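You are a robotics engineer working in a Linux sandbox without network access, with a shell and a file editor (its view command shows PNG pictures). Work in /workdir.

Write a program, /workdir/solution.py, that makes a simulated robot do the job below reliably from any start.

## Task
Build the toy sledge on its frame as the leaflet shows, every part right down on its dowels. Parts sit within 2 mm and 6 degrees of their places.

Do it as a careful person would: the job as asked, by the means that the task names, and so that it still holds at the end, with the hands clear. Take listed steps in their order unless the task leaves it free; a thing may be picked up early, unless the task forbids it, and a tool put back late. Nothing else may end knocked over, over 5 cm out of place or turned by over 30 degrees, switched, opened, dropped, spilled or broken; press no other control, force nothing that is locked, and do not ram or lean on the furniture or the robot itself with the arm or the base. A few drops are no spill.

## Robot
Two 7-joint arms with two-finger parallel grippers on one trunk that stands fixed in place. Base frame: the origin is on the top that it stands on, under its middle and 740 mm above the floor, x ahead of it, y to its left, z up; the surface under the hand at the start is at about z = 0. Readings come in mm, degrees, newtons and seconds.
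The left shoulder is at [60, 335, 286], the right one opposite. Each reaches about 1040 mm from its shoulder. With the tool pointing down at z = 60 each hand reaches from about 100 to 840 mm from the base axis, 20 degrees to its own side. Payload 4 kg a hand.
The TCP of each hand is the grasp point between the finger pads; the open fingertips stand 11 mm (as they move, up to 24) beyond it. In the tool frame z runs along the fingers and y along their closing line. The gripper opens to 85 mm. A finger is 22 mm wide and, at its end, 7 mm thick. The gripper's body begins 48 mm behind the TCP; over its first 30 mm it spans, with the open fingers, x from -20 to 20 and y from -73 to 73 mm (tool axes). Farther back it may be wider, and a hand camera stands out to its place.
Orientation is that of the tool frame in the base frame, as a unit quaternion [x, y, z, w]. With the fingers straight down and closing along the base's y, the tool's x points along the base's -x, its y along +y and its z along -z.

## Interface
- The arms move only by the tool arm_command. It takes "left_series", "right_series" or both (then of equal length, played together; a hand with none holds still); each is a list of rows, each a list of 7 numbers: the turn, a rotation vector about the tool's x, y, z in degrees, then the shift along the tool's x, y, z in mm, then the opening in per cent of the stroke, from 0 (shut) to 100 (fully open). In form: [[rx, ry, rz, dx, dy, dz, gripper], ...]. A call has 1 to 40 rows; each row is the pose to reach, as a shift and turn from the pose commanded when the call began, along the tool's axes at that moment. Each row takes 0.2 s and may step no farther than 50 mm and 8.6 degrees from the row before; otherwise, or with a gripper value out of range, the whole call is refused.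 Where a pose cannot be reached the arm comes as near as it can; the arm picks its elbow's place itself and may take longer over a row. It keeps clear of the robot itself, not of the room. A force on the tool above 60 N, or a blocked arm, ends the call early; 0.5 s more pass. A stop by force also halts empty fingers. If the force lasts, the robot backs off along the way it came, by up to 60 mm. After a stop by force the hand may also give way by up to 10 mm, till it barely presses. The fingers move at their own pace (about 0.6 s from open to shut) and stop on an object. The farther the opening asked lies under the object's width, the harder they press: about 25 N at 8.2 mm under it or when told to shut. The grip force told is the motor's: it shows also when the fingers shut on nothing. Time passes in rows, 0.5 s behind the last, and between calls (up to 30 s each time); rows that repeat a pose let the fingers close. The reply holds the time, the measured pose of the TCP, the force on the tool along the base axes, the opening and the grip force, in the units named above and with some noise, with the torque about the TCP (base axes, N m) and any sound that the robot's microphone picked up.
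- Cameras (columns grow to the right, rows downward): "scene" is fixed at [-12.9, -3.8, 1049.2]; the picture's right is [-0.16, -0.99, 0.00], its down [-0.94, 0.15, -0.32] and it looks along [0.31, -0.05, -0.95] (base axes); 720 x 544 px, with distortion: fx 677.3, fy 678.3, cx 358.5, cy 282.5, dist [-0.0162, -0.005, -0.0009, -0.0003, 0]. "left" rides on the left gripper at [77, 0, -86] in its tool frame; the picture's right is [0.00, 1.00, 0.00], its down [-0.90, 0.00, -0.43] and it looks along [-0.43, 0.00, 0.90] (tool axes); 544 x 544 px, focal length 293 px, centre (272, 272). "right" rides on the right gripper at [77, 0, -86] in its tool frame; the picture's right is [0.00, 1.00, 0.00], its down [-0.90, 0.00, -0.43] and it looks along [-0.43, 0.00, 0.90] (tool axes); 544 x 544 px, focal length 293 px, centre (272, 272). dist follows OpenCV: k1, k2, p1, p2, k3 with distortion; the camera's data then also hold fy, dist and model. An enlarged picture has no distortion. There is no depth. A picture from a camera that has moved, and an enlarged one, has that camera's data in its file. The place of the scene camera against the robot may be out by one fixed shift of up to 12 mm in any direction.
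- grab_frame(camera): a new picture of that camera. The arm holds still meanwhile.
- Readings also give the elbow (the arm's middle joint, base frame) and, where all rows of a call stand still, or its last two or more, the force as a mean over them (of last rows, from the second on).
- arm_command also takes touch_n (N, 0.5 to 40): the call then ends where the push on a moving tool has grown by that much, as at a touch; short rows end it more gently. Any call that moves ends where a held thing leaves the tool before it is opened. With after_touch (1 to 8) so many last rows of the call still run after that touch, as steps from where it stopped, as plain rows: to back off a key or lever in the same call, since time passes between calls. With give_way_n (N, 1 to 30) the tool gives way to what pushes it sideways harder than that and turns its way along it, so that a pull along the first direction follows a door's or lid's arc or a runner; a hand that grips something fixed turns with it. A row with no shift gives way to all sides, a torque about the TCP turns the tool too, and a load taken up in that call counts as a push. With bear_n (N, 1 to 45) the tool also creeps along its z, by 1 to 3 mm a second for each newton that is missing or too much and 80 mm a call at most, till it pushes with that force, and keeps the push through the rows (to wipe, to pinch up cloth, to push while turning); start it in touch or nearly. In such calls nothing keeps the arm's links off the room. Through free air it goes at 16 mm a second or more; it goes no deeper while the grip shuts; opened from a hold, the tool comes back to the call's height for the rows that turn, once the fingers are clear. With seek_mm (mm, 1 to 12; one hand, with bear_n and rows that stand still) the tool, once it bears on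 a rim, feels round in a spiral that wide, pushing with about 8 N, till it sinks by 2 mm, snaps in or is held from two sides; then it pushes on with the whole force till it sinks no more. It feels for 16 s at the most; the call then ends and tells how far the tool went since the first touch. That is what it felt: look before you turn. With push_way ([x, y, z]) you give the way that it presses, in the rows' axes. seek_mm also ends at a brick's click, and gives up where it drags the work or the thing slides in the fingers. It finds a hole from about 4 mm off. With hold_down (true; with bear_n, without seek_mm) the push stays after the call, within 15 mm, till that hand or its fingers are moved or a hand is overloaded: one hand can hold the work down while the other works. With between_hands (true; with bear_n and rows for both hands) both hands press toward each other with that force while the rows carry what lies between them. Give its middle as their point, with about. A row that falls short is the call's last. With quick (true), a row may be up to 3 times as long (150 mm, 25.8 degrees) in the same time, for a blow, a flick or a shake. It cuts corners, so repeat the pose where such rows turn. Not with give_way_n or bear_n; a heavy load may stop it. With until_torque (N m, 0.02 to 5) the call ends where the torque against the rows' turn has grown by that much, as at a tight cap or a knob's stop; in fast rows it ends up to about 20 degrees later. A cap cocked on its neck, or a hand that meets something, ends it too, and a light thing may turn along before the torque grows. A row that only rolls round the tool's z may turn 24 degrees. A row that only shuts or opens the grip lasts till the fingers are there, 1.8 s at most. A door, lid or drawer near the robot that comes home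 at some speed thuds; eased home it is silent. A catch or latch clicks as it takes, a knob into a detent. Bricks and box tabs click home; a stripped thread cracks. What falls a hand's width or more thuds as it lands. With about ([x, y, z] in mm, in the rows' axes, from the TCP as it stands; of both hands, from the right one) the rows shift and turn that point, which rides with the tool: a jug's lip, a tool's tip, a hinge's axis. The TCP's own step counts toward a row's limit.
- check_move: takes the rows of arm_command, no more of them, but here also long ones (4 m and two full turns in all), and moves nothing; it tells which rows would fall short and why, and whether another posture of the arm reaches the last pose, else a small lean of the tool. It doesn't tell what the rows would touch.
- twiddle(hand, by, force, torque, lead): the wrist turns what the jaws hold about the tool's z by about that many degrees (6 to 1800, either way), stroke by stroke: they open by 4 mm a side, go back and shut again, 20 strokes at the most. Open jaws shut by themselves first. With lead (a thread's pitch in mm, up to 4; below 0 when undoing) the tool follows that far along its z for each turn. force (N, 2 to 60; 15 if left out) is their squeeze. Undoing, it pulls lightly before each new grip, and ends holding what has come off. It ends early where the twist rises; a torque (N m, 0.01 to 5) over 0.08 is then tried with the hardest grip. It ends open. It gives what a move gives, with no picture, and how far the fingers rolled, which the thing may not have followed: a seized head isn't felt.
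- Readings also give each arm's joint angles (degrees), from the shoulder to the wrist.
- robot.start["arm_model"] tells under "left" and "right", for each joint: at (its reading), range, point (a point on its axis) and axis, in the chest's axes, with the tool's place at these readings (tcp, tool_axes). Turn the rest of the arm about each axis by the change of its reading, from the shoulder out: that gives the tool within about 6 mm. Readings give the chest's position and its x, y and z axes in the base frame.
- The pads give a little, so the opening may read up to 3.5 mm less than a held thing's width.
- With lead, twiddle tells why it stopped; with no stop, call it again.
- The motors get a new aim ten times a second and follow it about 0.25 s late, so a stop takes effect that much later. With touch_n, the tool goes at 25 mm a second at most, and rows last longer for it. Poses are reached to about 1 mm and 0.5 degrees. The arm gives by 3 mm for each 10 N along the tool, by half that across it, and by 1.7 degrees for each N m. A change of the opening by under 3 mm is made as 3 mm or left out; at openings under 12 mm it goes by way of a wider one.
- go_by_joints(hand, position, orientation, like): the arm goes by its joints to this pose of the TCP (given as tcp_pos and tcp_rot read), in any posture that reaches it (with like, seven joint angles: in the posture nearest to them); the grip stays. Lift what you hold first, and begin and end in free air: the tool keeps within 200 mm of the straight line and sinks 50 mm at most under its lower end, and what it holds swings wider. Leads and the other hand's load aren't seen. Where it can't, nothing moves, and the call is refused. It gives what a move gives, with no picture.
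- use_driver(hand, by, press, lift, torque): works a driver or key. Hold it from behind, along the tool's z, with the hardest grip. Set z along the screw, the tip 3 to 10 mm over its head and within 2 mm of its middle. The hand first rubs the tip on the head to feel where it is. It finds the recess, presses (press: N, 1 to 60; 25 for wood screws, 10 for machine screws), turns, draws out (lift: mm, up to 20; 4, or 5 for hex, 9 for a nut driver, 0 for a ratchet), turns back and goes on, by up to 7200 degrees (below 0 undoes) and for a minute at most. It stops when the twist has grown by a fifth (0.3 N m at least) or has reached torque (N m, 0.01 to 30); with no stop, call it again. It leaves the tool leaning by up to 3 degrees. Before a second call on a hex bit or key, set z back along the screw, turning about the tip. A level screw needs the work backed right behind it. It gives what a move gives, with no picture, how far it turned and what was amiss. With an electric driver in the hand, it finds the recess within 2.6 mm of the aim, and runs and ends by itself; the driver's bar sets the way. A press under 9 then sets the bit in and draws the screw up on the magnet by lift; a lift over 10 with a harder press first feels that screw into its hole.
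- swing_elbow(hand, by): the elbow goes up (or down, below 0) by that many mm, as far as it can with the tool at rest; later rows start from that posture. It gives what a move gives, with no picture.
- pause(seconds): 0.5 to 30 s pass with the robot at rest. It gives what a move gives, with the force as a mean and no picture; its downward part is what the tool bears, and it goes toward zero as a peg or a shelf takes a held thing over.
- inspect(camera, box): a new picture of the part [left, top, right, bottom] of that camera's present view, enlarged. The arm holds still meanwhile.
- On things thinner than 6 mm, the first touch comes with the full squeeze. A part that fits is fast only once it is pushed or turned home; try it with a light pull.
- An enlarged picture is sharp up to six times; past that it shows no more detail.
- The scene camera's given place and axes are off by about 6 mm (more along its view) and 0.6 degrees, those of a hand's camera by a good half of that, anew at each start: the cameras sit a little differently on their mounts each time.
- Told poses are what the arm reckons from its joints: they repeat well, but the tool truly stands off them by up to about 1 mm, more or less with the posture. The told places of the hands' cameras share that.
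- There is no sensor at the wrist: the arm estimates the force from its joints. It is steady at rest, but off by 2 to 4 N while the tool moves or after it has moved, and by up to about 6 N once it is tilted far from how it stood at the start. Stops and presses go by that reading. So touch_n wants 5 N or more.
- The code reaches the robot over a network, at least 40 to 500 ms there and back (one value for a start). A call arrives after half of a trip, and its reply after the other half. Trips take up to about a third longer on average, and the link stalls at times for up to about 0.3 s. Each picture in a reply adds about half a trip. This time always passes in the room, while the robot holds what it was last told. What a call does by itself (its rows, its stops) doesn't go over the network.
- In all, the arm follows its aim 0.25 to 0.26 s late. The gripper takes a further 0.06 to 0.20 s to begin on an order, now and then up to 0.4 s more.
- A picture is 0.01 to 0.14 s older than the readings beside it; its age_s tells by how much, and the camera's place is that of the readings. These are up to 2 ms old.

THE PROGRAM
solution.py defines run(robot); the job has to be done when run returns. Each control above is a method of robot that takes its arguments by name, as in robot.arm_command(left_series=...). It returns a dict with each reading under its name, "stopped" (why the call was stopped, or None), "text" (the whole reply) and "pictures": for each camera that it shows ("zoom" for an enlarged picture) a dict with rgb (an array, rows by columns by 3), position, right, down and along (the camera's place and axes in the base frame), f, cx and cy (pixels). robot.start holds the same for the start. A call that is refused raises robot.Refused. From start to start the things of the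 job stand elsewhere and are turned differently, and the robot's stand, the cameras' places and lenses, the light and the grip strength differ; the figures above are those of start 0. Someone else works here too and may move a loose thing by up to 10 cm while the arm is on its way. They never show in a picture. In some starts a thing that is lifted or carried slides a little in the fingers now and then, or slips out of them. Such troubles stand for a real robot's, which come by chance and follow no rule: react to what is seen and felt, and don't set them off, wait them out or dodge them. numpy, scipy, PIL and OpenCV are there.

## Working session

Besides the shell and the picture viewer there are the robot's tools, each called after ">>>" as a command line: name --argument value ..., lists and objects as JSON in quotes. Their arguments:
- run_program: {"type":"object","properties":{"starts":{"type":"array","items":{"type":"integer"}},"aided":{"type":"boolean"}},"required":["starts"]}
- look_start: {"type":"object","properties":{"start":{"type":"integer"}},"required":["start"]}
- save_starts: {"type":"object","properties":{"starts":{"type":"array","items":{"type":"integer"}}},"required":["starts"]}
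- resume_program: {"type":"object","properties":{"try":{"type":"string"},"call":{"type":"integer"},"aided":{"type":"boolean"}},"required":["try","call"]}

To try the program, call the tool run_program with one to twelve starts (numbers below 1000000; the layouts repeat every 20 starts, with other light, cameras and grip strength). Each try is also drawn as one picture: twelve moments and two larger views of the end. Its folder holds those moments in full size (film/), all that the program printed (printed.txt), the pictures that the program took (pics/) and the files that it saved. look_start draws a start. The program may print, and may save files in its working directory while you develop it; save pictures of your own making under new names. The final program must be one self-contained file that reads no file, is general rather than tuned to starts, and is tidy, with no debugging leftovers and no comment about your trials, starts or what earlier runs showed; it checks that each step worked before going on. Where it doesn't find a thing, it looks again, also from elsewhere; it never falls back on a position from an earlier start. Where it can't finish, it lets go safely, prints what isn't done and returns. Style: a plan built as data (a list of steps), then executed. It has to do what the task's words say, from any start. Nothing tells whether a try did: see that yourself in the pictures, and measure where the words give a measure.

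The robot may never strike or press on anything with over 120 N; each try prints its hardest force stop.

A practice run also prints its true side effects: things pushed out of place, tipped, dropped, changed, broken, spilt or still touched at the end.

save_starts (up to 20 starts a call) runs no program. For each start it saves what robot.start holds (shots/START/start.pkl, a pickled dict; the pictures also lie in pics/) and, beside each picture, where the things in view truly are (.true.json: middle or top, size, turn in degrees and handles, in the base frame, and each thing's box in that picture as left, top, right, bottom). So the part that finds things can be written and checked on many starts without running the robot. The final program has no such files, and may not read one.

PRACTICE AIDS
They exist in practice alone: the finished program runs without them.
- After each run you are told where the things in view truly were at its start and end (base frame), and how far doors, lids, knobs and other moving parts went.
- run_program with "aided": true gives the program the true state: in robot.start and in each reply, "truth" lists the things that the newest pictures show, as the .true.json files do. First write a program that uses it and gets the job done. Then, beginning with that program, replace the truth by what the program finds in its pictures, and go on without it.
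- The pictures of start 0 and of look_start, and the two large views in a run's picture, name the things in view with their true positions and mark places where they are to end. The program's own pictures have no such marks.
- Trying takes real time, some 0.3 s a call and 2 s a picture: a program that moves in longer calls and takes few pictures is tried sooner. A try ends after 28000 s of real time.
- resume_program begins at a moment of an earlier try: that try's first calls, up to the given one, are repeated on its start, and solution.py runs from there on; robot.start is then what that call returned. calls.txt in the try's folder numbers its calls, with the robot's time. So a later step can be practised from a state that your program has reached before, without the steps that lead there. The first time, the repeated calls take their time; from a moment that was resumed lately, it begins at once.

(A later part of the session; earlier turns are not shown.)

```bash
cd /workdir; cat src/g_world.py src/h_arm.py
```

```text
# ----------------------------------------------------------------------------------------------
# The hand's own shape, and what is known of the room
# ----------------------------------------------------------------------------------------------

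STROKE = 85.0
WRIST_RADIUS, LINK_RADIUS = 46.0, 55.0


def finger_reach(opening):
    """How far the fingertips stand beyond the TCP; the fingers swing on 57 mm links."""
    return np.sqrt(57.0 ** 2 - (opening / 2 - 5.3) ** 2) - 32.5


@functools.lru_cache(maxsize=None)
def hand_shape(opening):
    """The gripper, its camera and the wrist, in the tool's axes, at a whole-mm opening."""
    half, tip, shut = opening / 2, finger_reach(opening), STROKE - opening
    knuckle = np.array([64 - 0.09 * shut, -87 + 0.28 * shut])
    link = [(half + 0.5, tip - 43), (half + 33.5, tip - 50), (7.5, -80), (35, -95), knuckle + (9, 4), knuckle + (6, -9)]
    finger = [Solid([(side * x, y, z) for side in (-1, 1) for y in (half, half + 7)
                     for x, z in ((11, tip - 38), (11, tip - 4.5), (9.7, tip - 1.3), (6.5, tip))]),
              box((-8, 8), (half + 7, half + 13.5), (tip - 42, tip - 6)),
              Solid([(x, *corner) for x in (-19.5, 19.5) for corner in link]
                    + [(x, y, z) for x in (-14, 14) for y, z in ((half + 1, tip - 36), (half + 13, tip - 34), (half + 33.5, tip - 41))])]
    body = [Solid([(x, side * y, z) for x in (-19, 19) for side in (-1, 1) for y, z in ((20, -48), (42, -80), (38, -100))]),
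            turned([(39, -98), (39, -200), (WRIST_RADIUS, -260), (WRIST_RADIUS, -350)], sides=12),
            box((-57, -30), (-18, 18), (-122, -80)), box((35, 84), (-48, 48), (-165, -139))]
    camera = Solid([(x, y, z) for y in (-17, 17) for x, z in ((91, -79), (104, -105), (74, -119), (38, -128), (60, -95))])
    return Shape(finger + [Solid(solid.points * (1, -1, 1)) for solid in finger] + body + [camera], spacing=8)


@dataclass(eq=False)
class Part:
    kind: Kind
    pose: np.ndarray
    place: np.ndarray = None  # in the frame's axes, once it is built in

    @property
    def middle(self):
        return carry(self.pose, self.kind.shape.centre)

    @property
    def corners(self):
        return carry(self.pose, self.kind.shape.corners)


def segment_distances(points, start, end):
    along = np.clip((points - start) @ (end - start) / max((end - start) @ (end - start), 1e-9), 0, 1)
    return np.linalg.norm(points - start - along[:, None] * (end - start), axis=1)


class World:
    """Where things are, and how much room a hand has among them."""

    WALLS = ((Y, 400.0), (X, 640.0))  # direction and distance from the board's middle, in its axes
    MAST = [((0, 0, 0), (0, 0, 70), 48), ((-100, 0, 95), (62, 0, 95), 36), ((0, 0, 100), (-190, 0, 900), 20)]
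    COLUMNS = Shape([turned([(47, 0), (47, top)], (x, y), 12) for x, y, top in ((60, 330, 290), (60, -330, 290), (0, 0, 90))], spacing=50)

    def __init__(self):
        self.frame = self.board = self.leaflet = None
        self.parts = []
        self.clutter = np.zeros((0, 3))  # points on things that are no part of the kit
        self.failures = []  # tool poses from which a part was not taken or not fitted

    @property
    def built(self):
        return [part for part in self.parts if part.place is not None]

    @property
    def loose(self):
        return [part for part in self.parts if part.place is None]

    def sledge(self, without=()):
        """The frame with what is built on it, as one shape."""
        return joined([(FRAME, np.eye(4))] + [(part.kind.shape, part.place) for part in self.built if part not in without])

    def move_frame(self, pose):
        self.frame = pose
        for part in self.built:
            part.pose = pose @ part.place

    def things(self, without=()):
        """(shape, pose) of the frame, its jig and the parts."""
        things = [(part.kind.shape, part.pose) for part in self.parts if part not in without]
        if self.frame is not None:
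            things += [(FRAME, self.frame), (RUNNERS, self.frame)]
        if self.board is not None:
            things.append((JIG, self.board))
        return things

    def blockers(self, without=()):
        """(solid, pose) of all that may hide a part from a camera."""
        fixtures = [(self.COLUMNS, np.eye(4))] + [(LEAFLET, self.leaflet)] * (self.leaflet is not None)
        return [pair for shape, pose in self.things(without) + fixtures for pair in shape.at(pose)]

    def layers(self, colour, without=()):
        """(solid, pose, whether it has the colour) of the known things, from the lowest to the highest."""
        coloured = [(part.kind.shape, part.pose, part.kind.colour == colour) for part in self.parts if part not in without]
        wooden = [(shape, pose, colour in ("turned wood", "gold")) for shape, pose in self.things(self.parts)]
        layers = [(solid, pose, alike) for shape, pose, alike in coloured + wooden for solid in shape.solids]
        return sorted(layers, key=lambda layer: carry(layer[1], layer[0].points)[:, 2].max())

    def overlap(self, shape, pose):
        """How much of the shape would be inside the ground, the jig or the sledge."""
        points = carry(pose, shape.centre + shape.filling)
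        depths = [other.depth(carry(inverse(place), points)) for other, place in self.things(self.loose)]
        return (np.max(depths + [-self.above_ground(points)], axis=0) > 1.5).mean()

    def top_near(self, point):
        """The height of the highest known thing round the point."""
        corners = np.vstack([carry(pose, shape.cloud) for shape, pose in self.things()])
        return corners[np.linalg.norm(corners[:, :2] - point[:2], axis=1) < 100, 2].max(initial=BOARD_TOP)

    def is_at_sledge(self, part):
        """Whether a part lies on the sledge, under it or against it."""
        local = carry(inverse(self.frame) @ part.pose, part.kind.shape.cloud)
        return (np.abs(local[:, :2] - (12, 0)) < (125, 56)).all(axis=1).any()

    def failures_near(self, tool):
        return sum(np.linalg.norm(tool[:3, 3] - failure[:3, 3]) < 12 and gap_between(tool, failure)[1] < 25 for failure in self.failures)

    def past_board(self, points):
        """How far outside the board's outline the points are; below zero over it."""
        return (np.abs(carry(inverse(self.board), points)[..., :2]) - (400, 165)).max(axis=-1)

    def ground(self, points):
        return np.where(self.past_board(points) < 0, BOARD_TOP, 0.0)

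    def spots(self, centre, reach, step):
        """A grid on the table and the board round a point."""
        points = grid(*np.c_[centre[:2] - reach, centre[:2] + reach], step)
        return points + np.outer(self.ground(points), Z)

    def settled(self, kind, pose):
        """The nearest pose in which a part of the kind rests level on the ground."""
        ups = [pose[:3, :3] @ likeness @ lie[2] for lie in [np.eye(3), *kind.other_lies] for likeness in kind.likenesses or [np.eye(3)]]
        if kind.ball and pose[2, 2] < 0.8:
            ups.append(Z)
        elif kind.round and kind.other_lies:
            ups.append(unit(Z - pose[2, 2] * pose[:3, 2]) + kind.other_lies[0][2, 2] * pose[:3, 2])
        rotation = swing(max(ups, key=lambda up: up[2]), Z) @ pose[:3, :3]
        middle = carry(pose, kind.shape.centre) * (1, 1, 0)
        middle[2] = self.ground(middle) + resting_height(kind.shape, rotation)
        return pose_of(middle - rotation @ kind.shape.centre, rotation)

    def above_ground(self, points):
        """How far the points are from the table and the board."""
        if self.board is None:
            return points[..., 2] - BOARD_TOP
        return np.minimum(points[..., 2], np.maximum(self.past_board(points), points[..., 2] - BOARD_TOP))

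    def from_fixtures(self, points, capsules):
        """How far the points are from the walls, the leaflet, the mast and some capsules."""
        distances = [segment_distances(points, np.array(start, float), np.array(end, float)) - radius
                     for start, end, radius in self.MAST + capsules]
        if self.board is not None:
            local = carry(inverse(self.board), points)
            distances += [distance - local @ direction for direction, distance in self.WALLS]
        if self.leaflet is not None:
            distances.append(LEAFLET.solids[0].distance(carry(inverse(self.leaflet), points)))
        return np.min(distances, axis=0)


class Surroundings:
    """What one hand has to keep clear of at the moment."""

    FIXTURE_MARGIN = 8.0

    def __init__(self, world, capsules, without=()):
        self.world, self.capsules = world, capsules
        self.cloud = np.vstack([world.clutter] + [carry(pose, shape.cloud) for shape, pose in world.things(without)])

    def from_things(self, poses, solids, most=27.0):
        """For each of some poses near each other, how far the things are from the solids, which are given in its axes."""
        corners = np.vstack([solid.points for solid in solids])
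        low, high = corners.min(0) - most, corners.max(0) + most
        reach = np.linalg.norm(np.maximum(-low, high)) + np.linalg.norm(np.ptp(poses[:, :3, 3], axis=0))
        cloud = self.cloud[np.linalg.norm(self.cloud - poses[0, :3, 3], axis=1) < reach]
        least = np.full(len(poses), most)
        for first in range(0, len(poses), 100):
            local = (cloud - poses[first:first + 100, None, :3, 3]) @ poses[first:first + 100, :3, :3]
            which, index = np.nonzero(((local > low) & (local < high)).all(axis=2))
            local = local[which, index]
            for solid in solids:
                near = np.linalg.norm(local - solid.centre, axis=1) < solid.radius + most
                np.minimum.at(least, first + which[near], solid.distance(local[near]))
        return least

    def from_ground(self, poses, points):
        """For each pose, how high the lowest of the points, given in its axes, is over the ground."""
        return self.world.above_ground(points @ poses[:, :3, :3].transpose(0, 2, 1) + poses[:, None, :3, 3]).min(axis=1)

    def rooms(self, poses, shapes):
        """For each pose, the least distance of the shapes, given in its axes, from the things and from the ground."""
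        poses, own = np.array(poses), np.vstack([shape.cloud for shape in shapes])
        fixtures = [self.world.from_fixtures(carry(pose, own), self.capsules).min() - self.FIXTURE_MARGIN for pose in poses]
        things = self.from_things(poses, [solid for shape in shapes for solid in shape.solids])
        return np.c_[np.minimum(things, fixtures), self.from_ground(poses, own)]

    def room(self, pose, shapes):
        return self.rooms([pose], shapes).min()


# ----------------------------------------------------------------------------------------------
# Moving an arm, and looking through its camera
# ----------------------------------------------------------------------------------------------

class Setback(Exception):
    """Something did not go as planned; the step may be tried again."""


class Impasse(Setback):
    """A setback after everything was tried that could be, so that trying again holds little hope."""


def camera_of(picture):
    axes = np.c_[picture["right"], picture["down"], picture["along"]]
    return pose_of(picture["position"], Rotation.from_matrix(axes).as_matrix())


def between(start, end, stride=40.0, spin=7.8):
    """Evenly spaced poses on the straight way from start to end, the end included."""
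    distance, angle = gap_between(start, end)
    count = max(1, int(np.ceil(max(distance / stride, angle / spin))))
    step = step_between(start, end)
    return [nudged(start, step * k / count) for k in range(1, count + 1)]


def drawn_back(tool, rise):
    """The tool's pose so much higher, and drawn back a little along the fingers."""
    way = Z - 0.6 * tool[:3, 2]
    return shifted(tool, way * rise / way[2])


def is_clear(poses, around, shapes, margin):
    """Whether the way through the poses is clear; toward its ends it may be as tight as they are."""
    poses = [poses[0]] + [pose for a, b in zip(poses, poses[1:]) for pose in between(a, b, margin + 6)]
    gone = np.cumsum([0] + [np.dot(gap_between(a, b), (1, 2)) for a, b in zip(poses, poses[1:])])
    first, last = (0.7 * around.room(pose, shapes) - 0.5 for pose in (poses[0], poses[-1]))
    needs = np.minimum(first + 0.25 * np.maximum(0, gone - 50), last + 0.25 * np.maximum(0, gone[-1] - gone - 50))
    order = np.argsort(np.minimum(gone, gone[-1] - gone))
    return all(around.room(poses[k], shapes) >= min(needs[k], margin) for k in order)


def lifted(tool, rise, around, shapes):
    """The tool's pose so much higher, or as much as there is room for. A load that sits on dowels is free to leave them."""
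    poses = [tool] + between(tool, shifted(tool, rise * Z), 3.0)
    rooms = np.hstack([around.rooms(poses, [shape]) for shape in shapes])
    blocked = ((rooms < np.minimum(rooms[0], 1.5) - 0.7) & (rooms[0] > -2)).any(axis=1)
    return poses[blocked.argmax() - 1]


def way_out(tool, around, shapes):
    """Poses a few mm apart that lead from the tool's to one from which it can simply be drawn back;
    None if it is hemmed in. Each step is the one that leaves the most room."""
    def rooms(poses):
        return np.hstack([around.rooms(poses, [shape]) for shape in shapes])

    slopes = (0, 0.3, -0.3, 0.7, -0.7, 2, -2)
    steps = 5.0 * np.vstack([unit([(x, y, -1) for x in slopes for y in slopes]) @ tool[:3, :3].T, Z])
    path, least = [tool], np.minimum(rooms([tool])[0], 1.5) - 0.7
    while len(path) < 25:
        back = drawn_back(path[-1], 60)
        if around.room(back, shapes) > 12 and is_clear([path[-1], back], around, shapes, 4.0):
            return path
        spare = rooms([shifted(path[-1], step) for step in steps]) - least
        best = np.argmax(np.log(np.clip(spare, 1e-9, 20)).sum(axis=1) + steps @ (0.05 * Z - 0.15 * tool[:3, 2]))
        if spare[best].min() <= 0:
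            return None
        path.append(shifted(path[-1], steps[best]))
    return None


class Arm:
    PICTURE = 544
    TOUCH = 8.0  # N
    WAVER, UNSETTLED = doubt(0.22, 0.5), doubt(0.3, 1.0)  # of the tool about its aim; of the aim after a stop
    TRANSIT_LEVELS = (90.0, 130.0, 185.0, 290.0)  # of the lowest point of the hand and its load
    TRANSIT_MARGINS = (18.0, 9.0)
    OPEN_SPACE = np.array([330.0, 0.0, 0.0])  # between the robot and the leaflet
    DETOURS = np.random.default_rng(1).normal(size=(40, 7)) * np.outer(np.linspace(10, 40, 40), (1, 0.6, 0.3, 1, 1, 1, 1))

    def __init__(self, robot, name, world):
        self.robot, self.name, self.world, self.other = robot, name, world, None
        self.kinematics = Kinematics(robot.start["arm_model"][name], np.array(robot.start["chest position"]))
        self.side = np.sign(self.kinematics.base[1])
        self.offset = np.zeros(3)  # from the camera's told places to the true ones
        self.bias = np.zeros(3)  # from the tool's told places to those that go with the camera's
< truncated lines 290-349 >
...self.PICTURE - half)
            frame = [int(value) for value in np.r_[centre - half, centre + half]]
            picture = self.robot.inspect(camera=self.name, box=frame)["pictures"]["zoom"]
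        self.note_camera(picture)
        return self.view_of(picture)

    def viewpoint(self, target, distance, axes, offset=10.0):
        """The tool pose with these axes that sees the target so many degrees clear of the middle
        of the picture, on the side away from the fingers."""
        mount = self.mount
        ray = axes @ mount[:3, :3] @ turn(X, offset) @ Z
        return pose_of(np.asarray(target) - distance * ray - axes @ mount[:3, 3], axes)

    def viewpoints(self, target, distance, slant, without=(), unlike=()):
        """Tool poses that see the target at about this slant, the handiest first. Those come last
        that would see it from the same side as one of some earlier views."""
        poses = [self.viewpoint(target, distance, pointing_down(yaw, 15 - slant + more)) for yaw in range(0, 360, 30) for more in (0, 18)]
        costs = self.kinematics.effort(self.joints, self.postures(poses)) + np.tile([0, 0.8], 12)
        around, shapes, blockers = self.surroundings(), self.shapes(), self.world.blockers(without)
        for k in np.flatnonzero(np.isfinite(costs)):
            eye = (poses[k] @ self.mount)[:3, 3]
            costs[k] += sum(max(0, min(2 * slant, 65) - angle_between(eye - target, view.eye - target)) / 6 for view in unlike)
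            costs[k] += 9 * is_hidden(target, eye, blockers) if around.room(poses[k], shapes) > 10 else np.inf
        return [poses[k] for k in np.argsort(costs)[:np.isfinite(costs).sum()]]

    # Room

    def capsules(self):
        """The arm and its hand as (start, end, radius)."""
        (tool,), (points,), _ = self.kinematics.forward(self.joints)
        chain = [self.kinematics.base, points[1], points[3], points[5]]
        hand = (carry(tool, (20, 0, -140)), carry(tool, (10, 0, -40)), 90.0)
        return [(a, b, LINK_RADIUS) for a, b in zip(chain, chain[1:])] + [(points[5], hand[0], LINK_RADIUS), hand]

    def surroundings(self, without=()):
        base = self.kinematics.base
        column = [(base, base + (0, 0, 200), 44.0), (base + (0, 0, 260), base + (0, 0, 300), 60.0)]
        held = [self.load.part] if self.load else []
        return Surroundings(self.world, column + self.other.capsules(), [*without, *held])

    def shapes(self, opening=None):
        """The hand and its load in the tool's axes."""
        load = [joined([(self.load.part.kind.shape, self.load.grip)])] if self.load else []
        return [hand_shape(round(self.opening if opening is None else opening))] + load

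    def leeway(self, joints):
        """How far each posture is from the joints' ends, a straight wrist, a low elbow and the room; 1 is ample."""
        joints = np.atleast_2d(joints)
        points = self.kinematics.forward(joints)[1]
        links = [points[:, 3] + along * (points[:, end] - points[:, 3]) for end, along in ((5, 0), (5, 0.5), (5, 1), (1, 0.4))]
        capsules = self.other.capsules()
        clear = np.min([self.world.from_fixtures(link, capsules) for link in links], axis=0) - LINK_RADIUS
        return np.min([clear / 12, self.kinematics.leeway(joints), joints[:, 5] / 14, (points[:, 3, 2] - 380) / 20], axis=0)

    def postures(self, targets):
        """A good posture for each target, or NaN where there is none."""
        targets = np.array(targets).reshape(-1, 4, 4)
        found = np.full((len(targets), 7), np.nan)
        for swivel in (0.0, 25.0, -25.0):
            left = np.flatnonzero(np.isnan(found[:, 0]))
            if len(left):
                joints, reached = self.kinematics.solve(targets[left], swivel)
                good = reached & (self.leeway(joints) > 1)
                found[left[good]] = joints[good]
        return found

    def rehearse(self, poses, joints):
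        """The posture in which rows through the poses would end, or None if they would not do."""
        track = [np.atleast_2d(joints)]
        for pose in poses:
            joints, reached = self.kinematics.follow(pose[None], track[-1])
            if not reached[0]:
                return None
            track.append(joints)
        leeways = self.leeway(np.vstack(track))
        return track[-1][0] if leeways.min() > min(0.4, leeways[0] - 0.1) and leeways[-1] >= min(0.4, leeways[0]) else None

    # Moving

    def command(self, poses, opening=None, **options):
        """Runs rows through the poses; returns why they were stopped, if they were."""
        self.parked = False
        self.asked = self.asked if opening is None else float(np.clip(opening, 0, STROKE))
        poses = list(poses)
        while poses:
            rows = []
            for pose in poses[:40]:
                local = inverse(self.aim) @ pose
                spin = Rotation.from_matrix(local[:3, :3]).as_rotvec(degrees=True)
                if rows and (np.linalg.norm(spin) > 175 or np.linalg.norm(spin - rows[-1][:3]) > 8.55):
                    break
                rows.append([*spin.tolist(), *local[:3, 3].tolist(), self.asked / STROKE * 100])
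            reply = self.robot.arm_command(**{self.name + "_series": rows}, **options)
            self.read(reply)
            if reply["stopped"]:
                ends = [self.aim] + poses[:len(rows)]
                self.take_aim_from_pose()
                if options:
                    track = [pose for a, b in zip(ends, ends[1:]) for pose in between(a, b, 0.25, 0.25)]
                    self.aim = min(track, key=lambda pose: np.linalg.norm(pose - self.pose))
                return reply["stopped"]
            lever = np.eye(6)
            lever[3:, :3] = np.cross(np.eye(3), poses[len(rows) - 1][:3, 3] - self.aim[:3, 3]).T
            self.aim_doubt = lever @ self.aim_doubt @ lever.T + 0.02 * self.WAVER
            self.aim, poses = poses[len(rows) - 1], poses[len(rows):]
        return None

    def take_aim_from_pose(self):
        self.aim, self.aim_doubt = self.pose, self.UNSETTLED

    def glide(self, poses, opening=None):
        """Runs rows through free air. Where the tool then is tells what pose was truly commanded,
        which a Kalman filter keeps track of."""
        target = poses[-1]
        stopped = self.command(poses, opening)
        if not stopped and gap_between(target, self.pose)[0] > 3.0:
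            stopped = self.command([target] * 2)
        if not stopped and 3.0 < gap_between(target, self.pose)[0] < 15 and np.linalg.norm(self.force) < 8:
            self.take_aim_from_pose()
            stopped = self.command(between(self.aim, target))
        if stopped or np.greater(gap_between(target, self.pose), (4.0, 3.0)).any():
            self.take_aim_from_pose()
            raise Setback(f"the {self.name} arm did not get where it was sent ({stopped or 'it fell short'})")
        gain = self.aim_doubt @ np.linalg.inv(self.aim_doubt + self.WAVER)
        self.aim = nudged(self.aim, gain @ step_between(self.aim, self.pose))
        self.aim_doubt = self.aim_doubt - gain @ self.aim_doubt

    def move(self, target, opening=None, stride=30.0):
        """A short straight move."""
        self.glide(between(self.aim, target, stride), opening)

    def feel_to(self, target, stride=2.0):
        """Goes straight toward the target till it meets something; returns how far short it ends.
        The force reading wavers on the move, so a touch counts only if it comes twice in one place."""
        for count in range(4):
            before = self.pose
            stopped = self.command(between(self.aim, target, stride), touch_n=self.TOUCH)
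            left = gap_between(target, self.pose)[0]
            if not stopped or left < 2.5 or count and gap_between(before, self.pose)[0] < 1.5 or self.load and not self.holds():
                break
        return left

    def grip(self, opening):
        self.command([self.aim], opening)

    def by_joints(self, target, joints):
        self.parked = False
        try:
            reply = self.robot.go_by_joints(hand=self.name, position=(target[:3, 3] - self.bias - self.offset).tolist(), like=joints.tolist(),
                                            orientation=Rotation.from_matrix(target[:3, :3]).as_quat().tolist())
        except self.robot.Refused as refusal:
            raise Setback(f"the {self.name} arm could not change its posture") from refusal
        self.read(reply)
        self.take_aim_from_pose()
        if reply["stopped"]:
            raise Setback(f"the {self.name} arm was stopped on its way ({reply['stopped']})")

    def way_between(self, first, last):
        """The tool's poses, a row apart, as the joints go evenly from one (pose, posture) to the other."""
        shares = np.linspace(0, 1, 61)
        dense = self.kinematics.forward(first[1] + shares[:, None] * (last[1] - first[1]))[0]
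        misses = step_between(dense[0], first[0]), step_between(dense[-1], last[0])
        dense = [nudged(pose, (1 - share) * misses[0] + share * misses[1]) for pose, share in zip(dense, shares)]
        effort = np.cumsum([0] + [max(np.divide(gap_between(a, b), (44, 7.6))) for a, b in zip(dense, dense[1:])])
        marks = np.interp(np.linspace(0, effort[-1], int(effort[-1]) + 2)[1:], effort, np.arange(len(dense)))
        lower = np.minimum(marks.astype(int), len(dense) - 2)
        return [nudged(dense[k], (mark - k) * step_between(dense[k], dense[k + 1])) for k, mark in zip(lower, marks)]

    def stops_above(self, pose, around, shapes, posture_at):
        """For each transit level, a (pose, posture) over the given pose: drawn back along the fingers if there is room for that."""
        def tightness(place):
            return np.maximum(0, 20 - around.rooms(between(pose, place), shapes).min(axis=1)).mean() // 2

        lowest = min(carry(pose, shape.corners)[:, 2].min() for shape in shapes)
        inward = unit((self.OPEN_SPACE - pose[:3, 3]) * (1, 1, 0))
        for rise in np.unique(np.maximum(0, np.array(self.TRANSIT_LEVELS) - lowest)):
            for place in sorted([drawn_back(pose, rise), shifted(pose, rise * Z), shifted(pose, rise * (Z + 0.5 * inward))], key=tightness):
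                posture = posture_at(place)
                if posture is not None and not np.isnan(posture[0]):
                    yield place, posture
                    break

    def routes(self, target, around, shapes):
        """Lists of (pose, posture) that lead from above the hand to above the target, the plain ones first."""
        starts = self.stops_above(self.aim, around, shapes, lambda place: self.rehearse(between(self.aim, place), self.joints))
        ends = self.stops_above(target, around, shapes, lambda place: self.postures([place])[0])
        pairs = sorted(itertools.product(starts, ends), key=lambda pair: pair[0][0][2, 3] + pair[1][0][2, 3])
        yield from pairs
        for detour, (first, last) in zip(self.DETOURS, itertools.cycle(pairs[len(pairs) // 2:])):
            posture = (first[1] + last[1]) / 2 + detour
            if self.leeway(posture)[0] > 1:
                yield first, (self.kinematics.forward(posture)[0][0], posture), last

    def travel(self, target, opening=None, then=()):
        """Goes to the target clear of everything, in a posture that allows the poses to follow."""
        shapes = self.shapes(max(self.opening, opening or 0))
        around = self.surroundings()
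        onward = [pose for a, b in zip([target, *then], then) for pose in between(a, b)]
        direct = between(self.aim, target)
        if (gap_between(self.aim, target)[0] < 130 and self.rehearse(direct + onward, self.joints) is not None
                and is_clear([self.aim] + direct, around, shapes, self.TRANSIT_MARGINS[0])):
            return self.glide(direct, opening)
        leaving, arriving = (way_out(pose, around, shapes) or [pose] for pose in (self.aim, target))
        if len(leaving) > 1:
            self.glide(leaving[1:])
        onward = arriving[-2::-1] + onward
        self.cross(arriving[-1], onward, opening, around, shapes)
        if len(arriving) > 1:
            self.glide(arriving[-2::-1])

    def cross(self, target, onward, opening, around, shapes):
        """Goes up, over everything and down to the target."""
        routes = list(self.routes(target, around, shapes))
        for margin in self.TRANSIT_MARGINS:
            for stops in routes:
                up, down = between(self.aim, stops[0][0], 30), between(stops[-1][0], target, 30)
                rows = up + [pose for leg in zip(stops, stops[1:]) for pose in self.way_between(*leg)] + down
                if not is_clear([self.aim] + rows, around, shapes, margin):
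                    continue
                posture = self.rehearse(rows + onward, self.joints)
                if posture is not None and abs(posture[2]) < 65:
                    return self.glide(rows, opening)
                if self.rehearse(down + onward, stops[-1][1]) is not None:
                    self.glide(up, opening)
                    for stop in stops[1:]:
                        self.by_joints(*stop)
                    return self.glide(down)
        raise Setback(f"the {self.name} arm found no clear way")

    def raised(self, rise):
        """The aim so much higher, or as much as there is room for."""
        return lifted(self.aim, rise, self.surroundings(), self.shapes())

    def visit(self, targets, opening=None):
        """Travels to the first of the targets that it can; returns whether there was one."""
        around, shapes = self.surroundings(), self.shapes(opening)
        for target, joints in zip(targets, self.postures(targets)):
            if not np.isnan(joints[0]) and around.room(target, shapes) > 10:
                with contextlib.suppress(Setback):
                    self.travel(target, opening)
                    return True
        return False

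    def resting_place(self):
        """A place on the arm's own side, as far out as the walls allow."""
        places = self.kinematics.base + np.array([(300, y * self.side, 270) for y in range(110, -200, -30)])
        return places[np.argmax(self.world.from_fixtures(places, []) > 150)]

    def park(self):
        """Takes the hand out of the other one's way."""
        if not self.parked:
            yaws = heading(-self.pose[:3, 0]), 180, 90 * self.side
            if not self.visit([pose_of(self.resting_place() + (x, 0, 0), pointing_down(yaw)) for x in (0, -40) for yaw in yaws]):
                raise Setback(f"the {self.name} arm found no place to wait")
            self.parked = True

    @contextlib.contextmanager
    def imagined_parked(self):
        joints = self.joints
        if not self.parked:
            self.joints = self.kinematics.solve([pose_of(self.resting_place(), pointing_down(180))])[0][0]
        try:
            yield
        finally:
            self.joints = joints
```

```bash
cd /workdir; pkill -f t33.py; sed -n 72,140p src/h_arm.py; cat src/i_grasp.py
```

```text
class Arm:
    PICTURE = 544
    TOUCH = 8.0  # N
    WAVER, UNSETTLED = doubt(0.22, 0.5), doubt(0.3, 1.0)  # of the tool about its aim; of the aim after a stop
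    TRANSIT_LEVELS = (90.0, 130.0, 185.0, 290.0)  # of the lowest point of the hand and its load
    TRANSIT_MARGINS = (18.0, 9.0)
    OPEN_SPACE = np.array([330.0, 0.0, 0.0])  # between the robot and the leaflet
    DETOURS = np.random.default_rng(1).normal(size=(40, 7)) * np.outer(np.linspace(10, 40, 40), (1, 0.6, 0.3, 1, 1, 1, 1))

    def __init__(self, robot, name, world):
        self.robot, self.name, self.world, self.other = robot, name, world, None
        self.kinematics = Kinematics(robot.start["arm_model"][name], np.array(robot.start["chest position"]))
        self.side = np.sign(self.kinematics.base[1])
        self.offset = np.zeros(3)  # from the camera's told places to the true ones
        self.bias = np.zeros(3)  # from the tool's told places to those that go with the camera's
        self.mount = None  # the told camera in the tool's axes
        self.correction = np.eye(4)  # the true camera in the told one's axes
        self.pairs = []  # told poses of the tool and the camera
        self.read(robot.start)
        self.aim = self.pose  # the commanded pose, as far as it is known
        self.aim_doubt = self.UNSETTLED
        self.asked = STROKE  # the commanded opening
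        self.load = None  # the Way in which it holds a part
        self.calibrated = self.parked = False
        picture = robot.start["pictures"][name]
        self.lens = picture["f"], np.array([picture["cx"], picture["cy"]])
        self.note_camera(picture)

    def read(self, reply):
        self.told = pose_of(reply[self.name + "_tcp_pos"], Rotation.from_quat(reply[self.name + "_tcp_rot"]).as_matrix())
        self.pose = shifted(self.told, self.bias + self.offset)
        self.joints = np.array(reply[self.name + "_joint angles"], float)
        self.opening = reply[self.name + "_gripper_width"]
        self.force = np.array(reply[self.name + "_ft_force"], float)

    def holds(self):
        return self.load is not None and -4.0 < self.opening - self.load.hold.width < 2.0

    @property
    def held(self):
        """The pose of the part in the fingers."""
        return self.pose @ self.load.grip

    # Looking

    def note_camera(self, picture):
        """Learns from a picture's data how the camera's told pose goes with the tool's."""
        self.pairs.append((self.told, camera_of(picture)))
        rows = np.vstack([np.c_[np.eye(3), tool[:3, :3]] for tool, _ in self.pairs] + [0.25 * np.eye(3, 6)])
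        gaps = np.concatenate([camera[:3, 3] - tool[:3, 3] for tool, camera in self.pairs] + [np.zeros(3)])
        bias, position = np.split(np.linalg.lstsq(rows, gaps, rcond=None)[0], 2)
        rotation = Rotation.from_matrix([tool[:3, :3].T @ camera[:3, :3] for tool, camera in self.pairs]).mean()
        self.aim, self.bias, self.mount = shifted(self.aim, bias - self.bias), bias, pose_of(position, rotation.as_matrix())
        self.pose = shifted(camera_of(picture), self.offset) @ inverse(self.mount)

    def calibrate(self, correction, offset):
        self.correction, self.offset, self.calibrated = correction, offset, True
        self.pose, self.aim = shifted(self.pose, offset), shifted(self.aim, offset)

    def view_of(self, picture, opening=None):
        told = shifted(camera_of(picture), self.offset)
        hand = hand_shape(round(self.opening if opening is None else opening))
        return View(picture, told @ self.correction, hand.at(told @ inverse(self.mount))[:-1])

    def look(self, points=None, margin=12.0):
        """A picture, enlarged to show the points and so many mm round them."""
        if points is None:
            picture = self.robot.grab_frame(camera=self.name)["pictures"][self.name]
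        else:


# ----------------------------------------------------------------------------------------------
# Choosing how to take a part and where to bring it
# ----------------------------------------------------------------------------------------------

PITCHES = (0, 15, 30, 40, 50, 60, 68, 75, -15, -30, -40)
ASIDES = np.array([0, 2.5, -2.5, 4.5, -4.5, 6.5, -6.5, 8, -8])  # how far from the pads' middle a part may be held
APPROACH = 50.0  # the hand waits so far back from a part before it takes it
HOVER = 6.0  # a part waits so far above the tips of its dowels
LIFT = 12.0  # a part goes so far straight up from the ground


@dataclass(eq=False)
class Way:
    """How an arm takes a part and where it lets go of it."""
    arm: Arm
    part: Part
    hold: Hold
    grip: np.ndarray  # the part in the tool's axes
    grasp: np.ndarray  # the tool as it takes the part
    cost: float
    opening: float = STROKE  # as it comes
    goal: np.ndarray = None  # the part as it is let go
    release: float = STROKE  # the opening then
    final: bool = True  # whether the goal is its place on the sledge

    @property
    def ready(self):
        return self.grasp @ pose_of((0, 0, -APPROACH))

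    @property
    def lift(self):
        """How far the part goes straight up once it is taken; on the sledge, clear of any dowel."""
        return LIFT + 14 * (self.part.corners[:, 2].min() > BEAM_TOP - 5)


def closing_lines(part, hold):
    """(direction, cost, turn) of the lines along which the fingers could close on the part as it
    lies. Where a line is askew, the part makes that turn as the pads come down on it."""
    if hold.anyhow or hold.axis is None and part.pose[2, 2] > 0.98:
        return [(turn(Z, yaw) @ X, 0.0, np.eye(3)) for yaw in range(0, 360, 15)]
    square = unit(np.cross(part.pose[:3, 2] + 1e-6 * X, Z)) if hold.axis is None else part.pose[:3, :3] @ hold.axis
    if abs(square[2]) > 0.78:
        return []
    lines = [unit(square * (1, 1, share)) for share in ((1, 0.5, 0) if abs(square[2]) > 0.08 else (1,))]
    if hold.rolls:
        lines = [turn(Z, yaw) @ square + rise * Z for yaw in (0, 15, -15, 30, -30) for rise in (0, 0.17, -0.17)]
    return [(sign * unit(line), angle_between(square, line) / 4, swing(square, line)) for line in lines for sign in (1, -1)]


def grasps(arm, part, hold, around):
    """The ways to hold the part that leave room for the fingers, nothing else checked."""
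    choices, tools = [], []
    for (line, extra, settling), pitch in itertools.product(closing_lines(part, hold), PITCHES):
        down = unit(line[2] * line - Z)
        axes = np.c_[np.cross(line, down), line, down] @ turn(Y, pitch)
        for point, depth in itertools.product(hold.points, hold.depths):
            held = carry(part.pose, point)
            cost = (hold.cost + extra + abs(pitch - hold.pitch) / 15 + (hold.depths[0] - depth) / 2 + 2 * (depth < 0)
                    + np.linalg.norm(np.subtract(point, part.kind.holds[0].points[0])) / 6)
            choices.append((turn_about(held, settling) @ part.pose, cost))
            tools.append(pose_of(held - (finger_reach(hold.width) - depth) * axes[:, 2], axes))
    tools = np.reshape(tools, (-1, 1, 4, 4)) @ np.array([pose_of(aside * X) for aside in ASIDES])
    narrow, wide = (hand_shape(round(hold.width + margin)).solids[:6] for margin in (4.5, 12))
    rooms = np.zeros(tools.shape[:2])
    for column in range(len(ASIDES)):
        rows = np.flatnonzero(rooms.max(axis=1) < 3)
        rows = rows[around.from_ground(tools[rows, column], np.vstack([solid.points for solid in narrow])) > 1.7]
        if len(rows):
            rooms[rows, column] = np.maximum(*(around.from_things(tools[rows, column], fingers, 3.0) for fingers in (narrow, wide)))
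    best = np.argmax(rooms - np.abs(ASIDES) / 9, axis=1)
    return [Way(arm, part, hold, inverse(row[k]) @ settled, row[k], cost + abs(ASIDES[k]) / 9 + 2 * (abs(ASIDES[k]) > 7))
            for (settled, cost), row, room, k in zip(choices, tools, rooms, best) if room[k] > 1.0]


def opening_for(around, poses, width, margins, least):
    """The widest opening that has room at the poses, else the one with the most, and what its
    tightness costs; None if even that has less than the least."""
    most, best = least, None
    for margin in margins:
        things, ground = around.rooms(poses, [hand_shape(round(width + margin))]).min(axis=0)
        if things > most and ground > 0.8:
            most, best = things, (width + margin, (margins[0] - margin) / 6 + max(0, 7 - things) / 3)
        if most > 3:
            break
    return best


def can_withdraw(arm, around, tool, shapes):
    """Whether the hand can be brought from a pose into the open."""
    path = way_out(tool, around, shapes)
    return path is not None and np.isfinite(arm.postures([tool, path[-1], drawn_back(path[-1], 60)])).all()


def takings(arm, part, holds):
    """The ways in which the arm can take the part, with their postures, the cheapest first."""
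    around = arm.surroundings()
    ways = [way for hold in holds for way in grasps(arm, part, hold, around)]
    if not ways:
        return
    postures = arm.postures([way.grasp for way in ways])
    costs = np.array([way.cost + 8 * arm.world.failures_near(way.grasp) for way in ways]) + arm.kinematics.effort(arm.joints, postures)
    for k in np.argsort(costs)[:np.isfinite(costs).sum()]:
        way = ways[k]
        poses = [way.grasp @ pose_of((0, 0, -back)) for back in np.linspace(0, APPROACH, 5)]
        room = opening_for(around, poses, way.hold.width, (18, 12, 7, 4.5), 1.0)
        if room:
            yield replace(way, opening=room[0], cost=costs[k] + room[1]), postures[k]


def can_take(way):
    """Whether the hand gets to where it waits, and away again with the part."""
    arm, around = way.arm, way.arm.surroundings([way.part])
    loaded = [hand_shape(round(way.hold.width)), joined([(way.part.kind.shape, way.grip)])]
    return (can_withdraw(arm, arm.surroundings(), way.ready, [hand_shape(round(way.opening))])
            and can_withdraw(arm, around, lifted(way.grasp, way.lift, around, loaded), loaded))


def deliver(way, posture, goals, rise, final):
    """The way completed with the best of the (pose, cost) goals that the arm can serve, or None."""
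    arm, around = way.arm, way.arm.surroundings([way.part])
    tools = np.array([goal for goal, _ in goals]) @ inverse(way.grip)
    leans = np.degrees(np.arccos(np.clip(-tools[:, 2, 2], -1, 1)))
    sound = (leans < 105) & (around.from_ground(tools, hand_shape(round(way.hold.width + 7)).corners) > 0.8)
    postures = np.full((len(tools), 7), np.nan)
    postures[sound] = arm.postures(tools[sound])
    camera_below = np.maximum(0, -tools[:, 2, 0])
    costs = np.array([cost for _, cost in goals]) + arm.kinematics.effort(posture, postures) + np.maximum(0, leans - 30) / 15 + 4 * camera_below
    best = None
    for k in np.argsort(costs)[:np.isfinite(costs).sum()]:
        if best and way.cost + costs[k] > best.cost:
            break
        above = shifted(tools[k], rise * Z)
        room = opening_for(around, [tools[k], above], way.hold.width, (12, 7), 0.6)
        if room:
            blind = is_hidden(carry(goals[k][0], way.part.kind.shape.centre), (tools[k] @ arm.mount)[:3, 3], arm.world.blockers([way.part]))
            cost = way.cost + costs[k] + room[1] + 5 * blind
            shapes, back = [hand_shape(round(room[0]))], tools[k] @ pose_of((0, 0, -APPROACH))
            if (not best or cost < best.cost) and all(can_withdraw(arm, around, pose, shapes) for pose in (above, back)):
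                best = replace(way, cost=cost, goal=goals[k][0], release=room[0], final=final)
    return best


def best_way(arm, part, holds, goals, rise, final):
    best, served = None, 0
    for way, posture in itertools.islice(takings(arm, part, holds), 150 if goals else 0):
        if served == 5 or best and way.cost > best.cost:
            break
        way = deliver(way, posture, goals, rise, final)
        if way and best and way.cost > best.cost:
            served += 1
        elif way and can_take(way):
            best, served = way, served + 1
    return best


def sledge_goals(world, kind, place):
    """The poses in which a part of the kind fills the place."""
    turns = kind.likenesses or yawed(np.eye(3), 0, 360, 15)
    return [(world.frame @ place @ pose_of(rotation=rotation), 0.0) for rotation in turns]


def staging_goals(arm, part, rightings, drops=(0,)):
    """Poses on free spots of the board, or so many mm over them, with the part turned upright by these shares."""
    world, kind = arm.world, part.kind
    spots = carry(world.board, grid((-380, 381), (-140, 141), 20))
    others = cKDTree(np.vstack([carry(pose, shape.cloud) for shape, pose in world.things([part])])[:, :2])
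    free = np.minimum(others.query(spots[:, :2])[0], 25 - world.past_board(spots))
    costs = np.maximum(0, 60 + kind.shape.radius - free) / 15 + np.linalg.norm(spots[:, :2] - (380, 200 * arm.side), axis=1) / 80
    now = part.pose[:3, :3]
    upright = max((now @ likeness for likeness in kind.likenesses or [np.eye(3)]), key=lambda rotation: rotation[2, 2])
    righting = Rotation.from_matrix(swing(upright[:, 2], Z)).as_rotvec()
    goals = []
    for _ in range(3):
        k = costs.argmin()
        for share, drop in itertools.product(rightings, drops):
            for rotation in yawed(Rotation.from_rotvec(share * righting).as_matrix() @ now, 0, 360, 30):
                middle = spots[k] + Z * (resting_height(kind.shape, rotation) + drop)
                goal = pose_of(middle - rotation @ kind.shape.centre, rotation)
                footprint = carry(goal, kind.shape.samples(30))
                # A part that stays lying is best taken next with its top toward the arm's far side.
                awkward = 0.0 if share else 2 - 2 * rotation[:, 2] @ unit((middle - arm.kinematics.base) * (1, 1, 0))
                if others.query(footprint[:, :2])[0].min() > 18 and world.past_board(footprint).max() < -5:
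                    goals.append((goal, costs[k] + 14 * (1 - share) + awkward + 3 * drop))
        costs[np.linalg.norm(spots - spots[k], axis=1) < 70] = np.inf
    return goals


def choose_way(arms, parts, place, rise):
    """The cheapest way that brings one of the parts to the place, or nearer to that; else None."""
    options = []
    for purpose, far, extra in (("fit", False, 0), ("turn", False, 7), ("fit", True, 3), ("turn", True, 10), ("free", False, 0), ("free", True, 0)):
        if any(way.cost < 11 or purpose == "free" for way in options):
            break
        for part in parts:
            arm, kind = sorted(arms, key=lambda arm: -arm.side * part.pose[1, 3])[far], part.kind
            with arm.other.imagined_parked():
                if purpose == "fit":
                    way = best_way(arm, part, [hold for hold in kind.holds if hold.fits], sledge_goals(arm.world, kind, place), rise, True)
                else:
                    goals = staging_goals(arm, part, kind.rightings) if purpose == "turn" else staging_goals(arm, part, (1, 0), (0, 4, 8))
                    way = best_way(arm, part, kind.holds, goals, LIFT, False)
            if way:
                options.append(replace(way, cost=way.cost + extra))
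    return min(options, key=lambda way: way.cost, default=None)
```

```bash
cd /workdir; cat src/k_job.py
```

```text
# ----------------------------------------------------------------------------------------------
# Building
# ----------------------------------------------------------------------------------------------

@dataclass(eq=False)
class Fitting:
    """A part's place on the sledge, in the frame's axes, and how deep the dowels enter it there."""
    kind: Kind
    position: tuple
    depth: float
    yaw: float = 0.0

    @property
    def place(self):
        return pose_of(self.position, turn(Z, self.yaw))

    @property
    def rise(self):
        return self.depth + HOVER


class Builder:
    PUSH = 14.0  # N
    ATTEMPTS = 10
    FUMBLES = ((0, 0), (0, 0), (0.9, 0.5), (-0.9, 0.5), (0, -1))  # how far off its aim each try to fit a part is
    PROUD = 1.2  # a part that stands higher than this is not right down

    def __init__(self, robot, kit):
        self.world = World()
        self.arms = {name: Arm(robot, name, self.world) for name in ("right", "left")}
        self.arms["right"].other, self.arms["left"].other = self.arms["left"], self.arms["right"]
        self.lookout = Lookout(robot, self.world, list(self.arms.values()), kit)
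        self.grasp = None  # the one last chosen

    def carry_out(self, step):
        """Does a step of the plan, again if need be; returns whether it was done."""
        attempts = 0
        while attempts < self.ATTEMPTS:
            try:
                if attempts:
                    self.recover()
                step.action(self, *step.arguments)
                return True
            except Exception as setback:
                print(f"{step.title}: {setback}")
                attempts += 3 if isinstance(setback, Impasse) else 1
                self.lookout.stale |= attempts % 4 == 0
        return False

    # The steps

    def find_frame(self):
        self.lookout.locate_frame()

    def calibrate(self, name):
        self.lookout.calibrate(self.arms[name])

    def find_parts(self):
        self.lookout.map_table()

    def fit(self, fitting):
        """Builds one part in, by way of the board if it has to be turned first."""
        for _ in range(4):
            if self.filling(fitting):
                return self.check(fitting)
            self.lookout.survey(kinds=[fitting.kind])
            way = self.approach(fitting)
            self.take(way)
            if way.final:
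                self.build_in(way, fitting)
            else:
                self.set_down(way)
        raise Setback("it is not upright yet")

    def withdraw(self):
        for arm in self.arms.values():
            arm.park()

    # Setbacks

    def recover(self):
        """Gets the hands empty and into the open again, and marks the last grasp as one to avoid."""
        if self.grasp is not None:
            self.world.failures.append(self.grasp)
            self.grasp = None
        for arm in self.arms.values():
            way, hint = arm.load, arm.load and arm.held[:3, 3]
            if way and not arm.holds():
                self.lookout.lose(way.part, hint)
                arm.load = None
            if arm.pose[2, 3] < 190:
                arm.feel_to(arm.raised(30), 5)
            if arm.load:
                self.put_aside(way)
            elif way and way.final and np.linalg.norm((way.goal[:3, 3] - hint)[:2]) < 12:
                self.lookout.confirm(Part(way.part.kind, way.goal))

    def put_aside(self, way):
        """Sets the part down on the board, upright or else as it lay."""
        arm = way.arm
        way.part.pose = way.grasp @ way.grip
        way = deliver(way, arm.joints, staging_goals(arm, way.part, (1, 0), (0, 4, 8, 14)), LIFT, False)
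        if way is None:
            raise Impasse("there is no room to set it down")
        arm.load = way
        self.set_down(way)

    def give_up(self):
        """Lets go of what is held, on whatever is under it if there is no better place, and withdraws."""
        with contextlib.suppress(Setback):
            self.recover()
        for arm in self.arms.values():
            with contextlib.suppress(Setback):
                if arm.load:
                    arm.feel_to(shifted(arm.aim, -arm.pose[2, 3] * Z), 5)
                    self.release(arm.load)
                arm.park()

    # Taking

    def choose(self, parts, fitting):
        """The way to take one of the parts. If there seems to be none, it looks at them more closely."""
        arms = list(self.arms.values())
        way = choose_way(arms, parts, fitting.place, fitting.rise)
        if way is None:
            way = choose_way(arms, [part for part in parts if self.lookout.confirm(part)], fitting.place, fitting.rise)
        if way is None:
            raise Impasse("no hand can take it as it lies")
        self.grasp = way.grasp
        return way

    def approach(self, fitting):
        """Brings a hand over a part of the right kind and measures that; returns the way to take it."""
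        parts = [part for part in self.world.loose if part.kind is fitting.kind]
        if fitting.kind.ball and not all([self.lookout.confirm(part) for part in parts]):
            raise Setback("one of them is no longer where it was")
        way = self.choose([part for part in parts if self.world.is_at_sledge(part)] or parts, fitting)
        for count in range(4):
            arm, part, expected = way.arm, way.part, way.part.middle
            arm.other.park()
            views = []
            if arm.visit([way.ready @ pose_of((0, y, -back)) for back in (45, 20) for y in (55, -55)], way.opening):
                views.append(arm.look(part.corners, 22))
            arm.travel(way.ready, way.opening, [way.grasp])
            views.append(arm.look(part.corners, 22))
            if not self.lookout.pinpoint(part, views):
                self.lookout.lose(part, expected)
                raise Setback("it is no longer where it was")
            way = self.choose([part], fitting)
            in_place = count > 1 or way.arm is arm and np.less(gap_between(arm.pose, way.ready), (35, 50)).all()
            if in_place and np.linalg.norm(part.middle - expected) < 15:
                return way
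        raise Setback("it does not look the same twice")

    def take(self, way):
        arm, part = way.arm, way.part
        arm.other.park()
        arm.travel(way.grasp @ pose_of((0, 0, 15 - APPROACH)), way.opening, [way.grasp])
        if arm.feel_to(way.grasp, 5) > 3:
            self.lookout.stale = True
            arm.move(way.ready)
            raise Setback("the fingers met something on their way down")
        arm.grip(0)
        way.grip = shifted(way.grip, (inverse(arm.pose) @ way.grasp)[:3, 3] * (1, 0, 1))
        arm.load = way
        if not arm.holds():
            arm.load = None
            self.lookout.lose(part, part.middle)
            arm.grip(max(way.opening, arm.opening + 8))
            arm.move(way.ready)
            raise Setback("the fingers did not close on it")
        arm.move(arm.raised(way.lift), stride=8)

    def regauge(self, way, view):
        """Measures how the part now sits in the fingers, unless the sledge hides it."""
        arm, part = way.arm, way.part
        pivot = carry(arm.pose, (0, 0, finger_reach(arm.opening) - 4)) - arm.held[:3, 3]
        blockers = self.world.blockers([part])
        firm, slid = (measure(part.kind.shape, arm.held, [view], part.kind.doubt(degrees, mm, arm.pose[:3, :3], pivot), blockers)
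                      for degrees, mm in (((0.6, 1.5, 0.6), (1.0, 0.5, 0.6)), ((1.5, 8, 1.5), (4, 0.7, 3))))
        fit = Fit(arm.held, 1.0) if firm.seen < 25 else slid if slid.merit > 1.15 * firm.merit else firm
        if fit.quality < 0.3 or not arm.holds():
            raise Setback("it is not to be seen in the fingers")
        part.pose, way.grip = fit.pose, inverse(arm.pose) @ fit.pose

    # Putting down

    def release(self, way):
        arm = way.arm
        arm.grip(way.release)
        arm.load = None
        arm.move(arm.aim @ pose_of((0, 0, -APPROACH)), stride=12)

    def set_down(self, way):
        arm, part = way.arm, way.part
        tool = way.goal @ inverse(way.grip)
        arm.travel(shifted(tool, (LIFT + 8) * Z), then=[tool])
        with contextlib.suppress(Setback):
            self.regauge(way, arm.look(carry(arm.held, part.kind.shape.corners)))
        tool = part.kind.nearest_likeness(way.goal, arm.held) @ inverse(way.grip)
        arm.move(shifted(tool, 8 * Z))
        arm.feel_to(shifted(tool, -2 * Z), 1.5)
        part.pose = arm.held
        self.release(way)

    def filling(self, fitting):
        """The part that is built in at the fitting's place, if any."""
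        return next((part for part in self.world.built if gap_between(part.place, fitting.place)[0] < 1), None)

    def sight(self, way, fitting):
        """Measures the part in the fingers and the sledge; returns the tool's pose with the part right down."""
        arm, part, world = way.arm, way.part, self.world
        view = arm.look(np.vstack([carry(arm.held, part.kind.shape.corners), carry(world.frame, FRAME.corners)]), 8)
        self.regauge(way, view)
        self.lookout.regauge_frame(view, part)
        return part.kind.nearest_likeness(world.frame @ fitting.place, part.pose) @ inverse(way.grip)

    def line_up(self, way, fitting):
        """Brings the part over its dowels; returns the tool's pose with the part right down."""
        arm = way.arm
        for _ in range(4):
            seat = self.sight(way, fitting)
            hover = shifted(seat, fitting.rise * Z)
            if np.less(gap_between(arm.pose, hover), (3, 1.5)).all():
                break
            arm.move(hover, stride=8)
        if arm.surroundings().room(seat, [hand_shape(round(arm.opening))]) < 0:
            raise Setback("it has slid too far in the fingers")
        return seat

    def lower(self, way, fitting, seat):
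        """Lowers the part to the tips of its dowels, then onto them; returns whether they entered it."""
        arm = way.arm
        for height in (4, 2.5):
            arm.move(shifted(seat, (fitting.depth + height) * Z))
        arm.feel_to(shifted(seat, -2 * Z))
        return arm.pose[2, 3] - seat[2, 3] < fitting.depth - 3

    def press(self, arm):
        """Pushes down till nothing gives any more, then takes the push off."""
        give = self.PUSH * (0.15 + 0.15 * arm.pose[2, 2] ** 2)
        for _ in range(6):
            level = arm.pose[2, 3]
            arm.command(between(arm.aim, shifted(arm.aim, (level - give - arm.aim[2, 3]) * Z), 2))
            if level - arm.pose[2, 3] < give / 2:
                break
        arm.command([shifted(arm.aim, (arm.pose[2, 3] + 0.2 - arm.aim[2, 3]) * Z)])

    def build_in(self, way, fitting):
        arm, part, world = way.arm, way.part, self.world
        seat = way.goal @ inverse(way.grip)
        arm.travel(shifted(seat, (fitting.rise + 12) * Z), then=[seat])
        for fumble in self.FUMBLES:
            seat = self.line_up(way, fitting)
            if self.lower(way, fitting, shifted(seat, (*fumble, 0))):
                self.press(arm)
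                seat = self.sight(way, fitting)
                if np.less(gap_between(arm.pose, seat), (4, 2.5)).all():
                    part.pose = seat @ way.grip
                    part.place = inverse(world.frame) @ part.pose
                    return self.release(way)
            arm.move(shifted(arm.aim, (seat[2, 3] + fitting.rise - arm.aim[2, 3]) * Z), stride=5)
        raise Setback("it does not go onto its dowels")

    def check(self, fitting):
        """Makes sure that the part is right down, and presses it again if it is not."""
        part = self.filling(fitting)
        for presses_left in (2, 1, 0):
            pose = self.lookout.review(part)
            if pose is None:
                self.lookout.lose(part, part.middle)
                raise Setback("it is not on its dowels")
            holes = part.kind.shape.hole_centres
            if (carry(pose, holes) - carry(part.pose, holes))[:, 2].max() < self.PROUD:
                return
            if presses_left:
                self.press_again(carry(pose, part.kind.shape.corners))
        part.pose, part.place = pose, None
        raise Setback("it does not go right down")

    def press_again(self, corners):
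        """Presses with shut fingers on the top of what has these corners."""
        top = np.r_[(corners.min(0) + corners.max(0))[:2] / 2, corners[:, 2].max()]
        arm = self.lookout.arms_for(top)[0]
        tools = [pose_of(top + (finger_reach(0) + 14) * Z, pointing_down(yaw)) for yaw in range(0, 360, 30)]
        if arm.visit(sorted(tools, key=lambda tool: gap_between(arm.pose, tool)[1]), 0):
            arm.feel_to(shifted(arm.aim, -18 * Z))
            self.press(arm)
            arm.move(shifted(arm.aim, 40 * Z), stride=12)


# ----------------------------------------------------------------------------------------------
# The plan, in the leaflet's order
# ----------------------------------------------------------------------------------------------

Step = namedtuple("Step", "title action arguments", defaults=[()])

RAIL_LEVEL = BAR + POST_BODY + BAR / 2
SIDES = {"left": DOWEL_Y, "right": -DOWEL_Y}
ENDS = {"rear": -DOWEL_X, "front": DOWEL_X}
FITTINGS = {
    "middle slat": Fitting(WHITE_SLAT, (0, 0, BAR / 2), 9),
    **{f"{side} slat": Fitting(RED_SLAT, (0, y, BAR / 2), 20) for side, y in SIDES.items()},
    **{f"{end} {side} post": Fitting(POST, (x, y, BAR), 11) for end, x in ENDS.items() for side, y in SIDES.items()},
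    **{f"{side} rail": Fitting(RAIL, (0, y, RAIL_LEVEL), 18) for side, y in SIDES.items()},
    "back rest": Fitting(BACK_REST, (ENDS["rear"], 0, RAIL_LEVEL + BAR), 9, yaw=90),
    **{f"{side} knob": Fitting(KNOB, (ENDS["front"], y, RAIL_LEVEL + BAR / 2 + KNOB_FLAT), 9) for side, y in SIDES.items()},
}
PLAN = [
    Step("find the frame", Builder.find_frame),
    Step("calibrate the left camera", Builder.calibrate, ("left",)),
    Step("calibrate the right camera", Builder.calibrate, ("right",)),
    Step("find the parts", Builder.find_parts),
    *(Step(f"fit the {name}", Builder.fit, (fitting,)) for name, fitting in FITTINGS.items()),
    Step("take the hands clear", Builder.withdraw),
]


def run(robot):
    builder = Builder(robot, Counter(fitting.kind for fitting in FITTINGS.values()))
    for number, step in enumerate(PLAN):
        if not builder.carry_out(step):
            builder.give_up()
            print("Not done: " + "; ".join(step.title for step in PLAN[number:]))
            return
    print("The sledge is built.")
```

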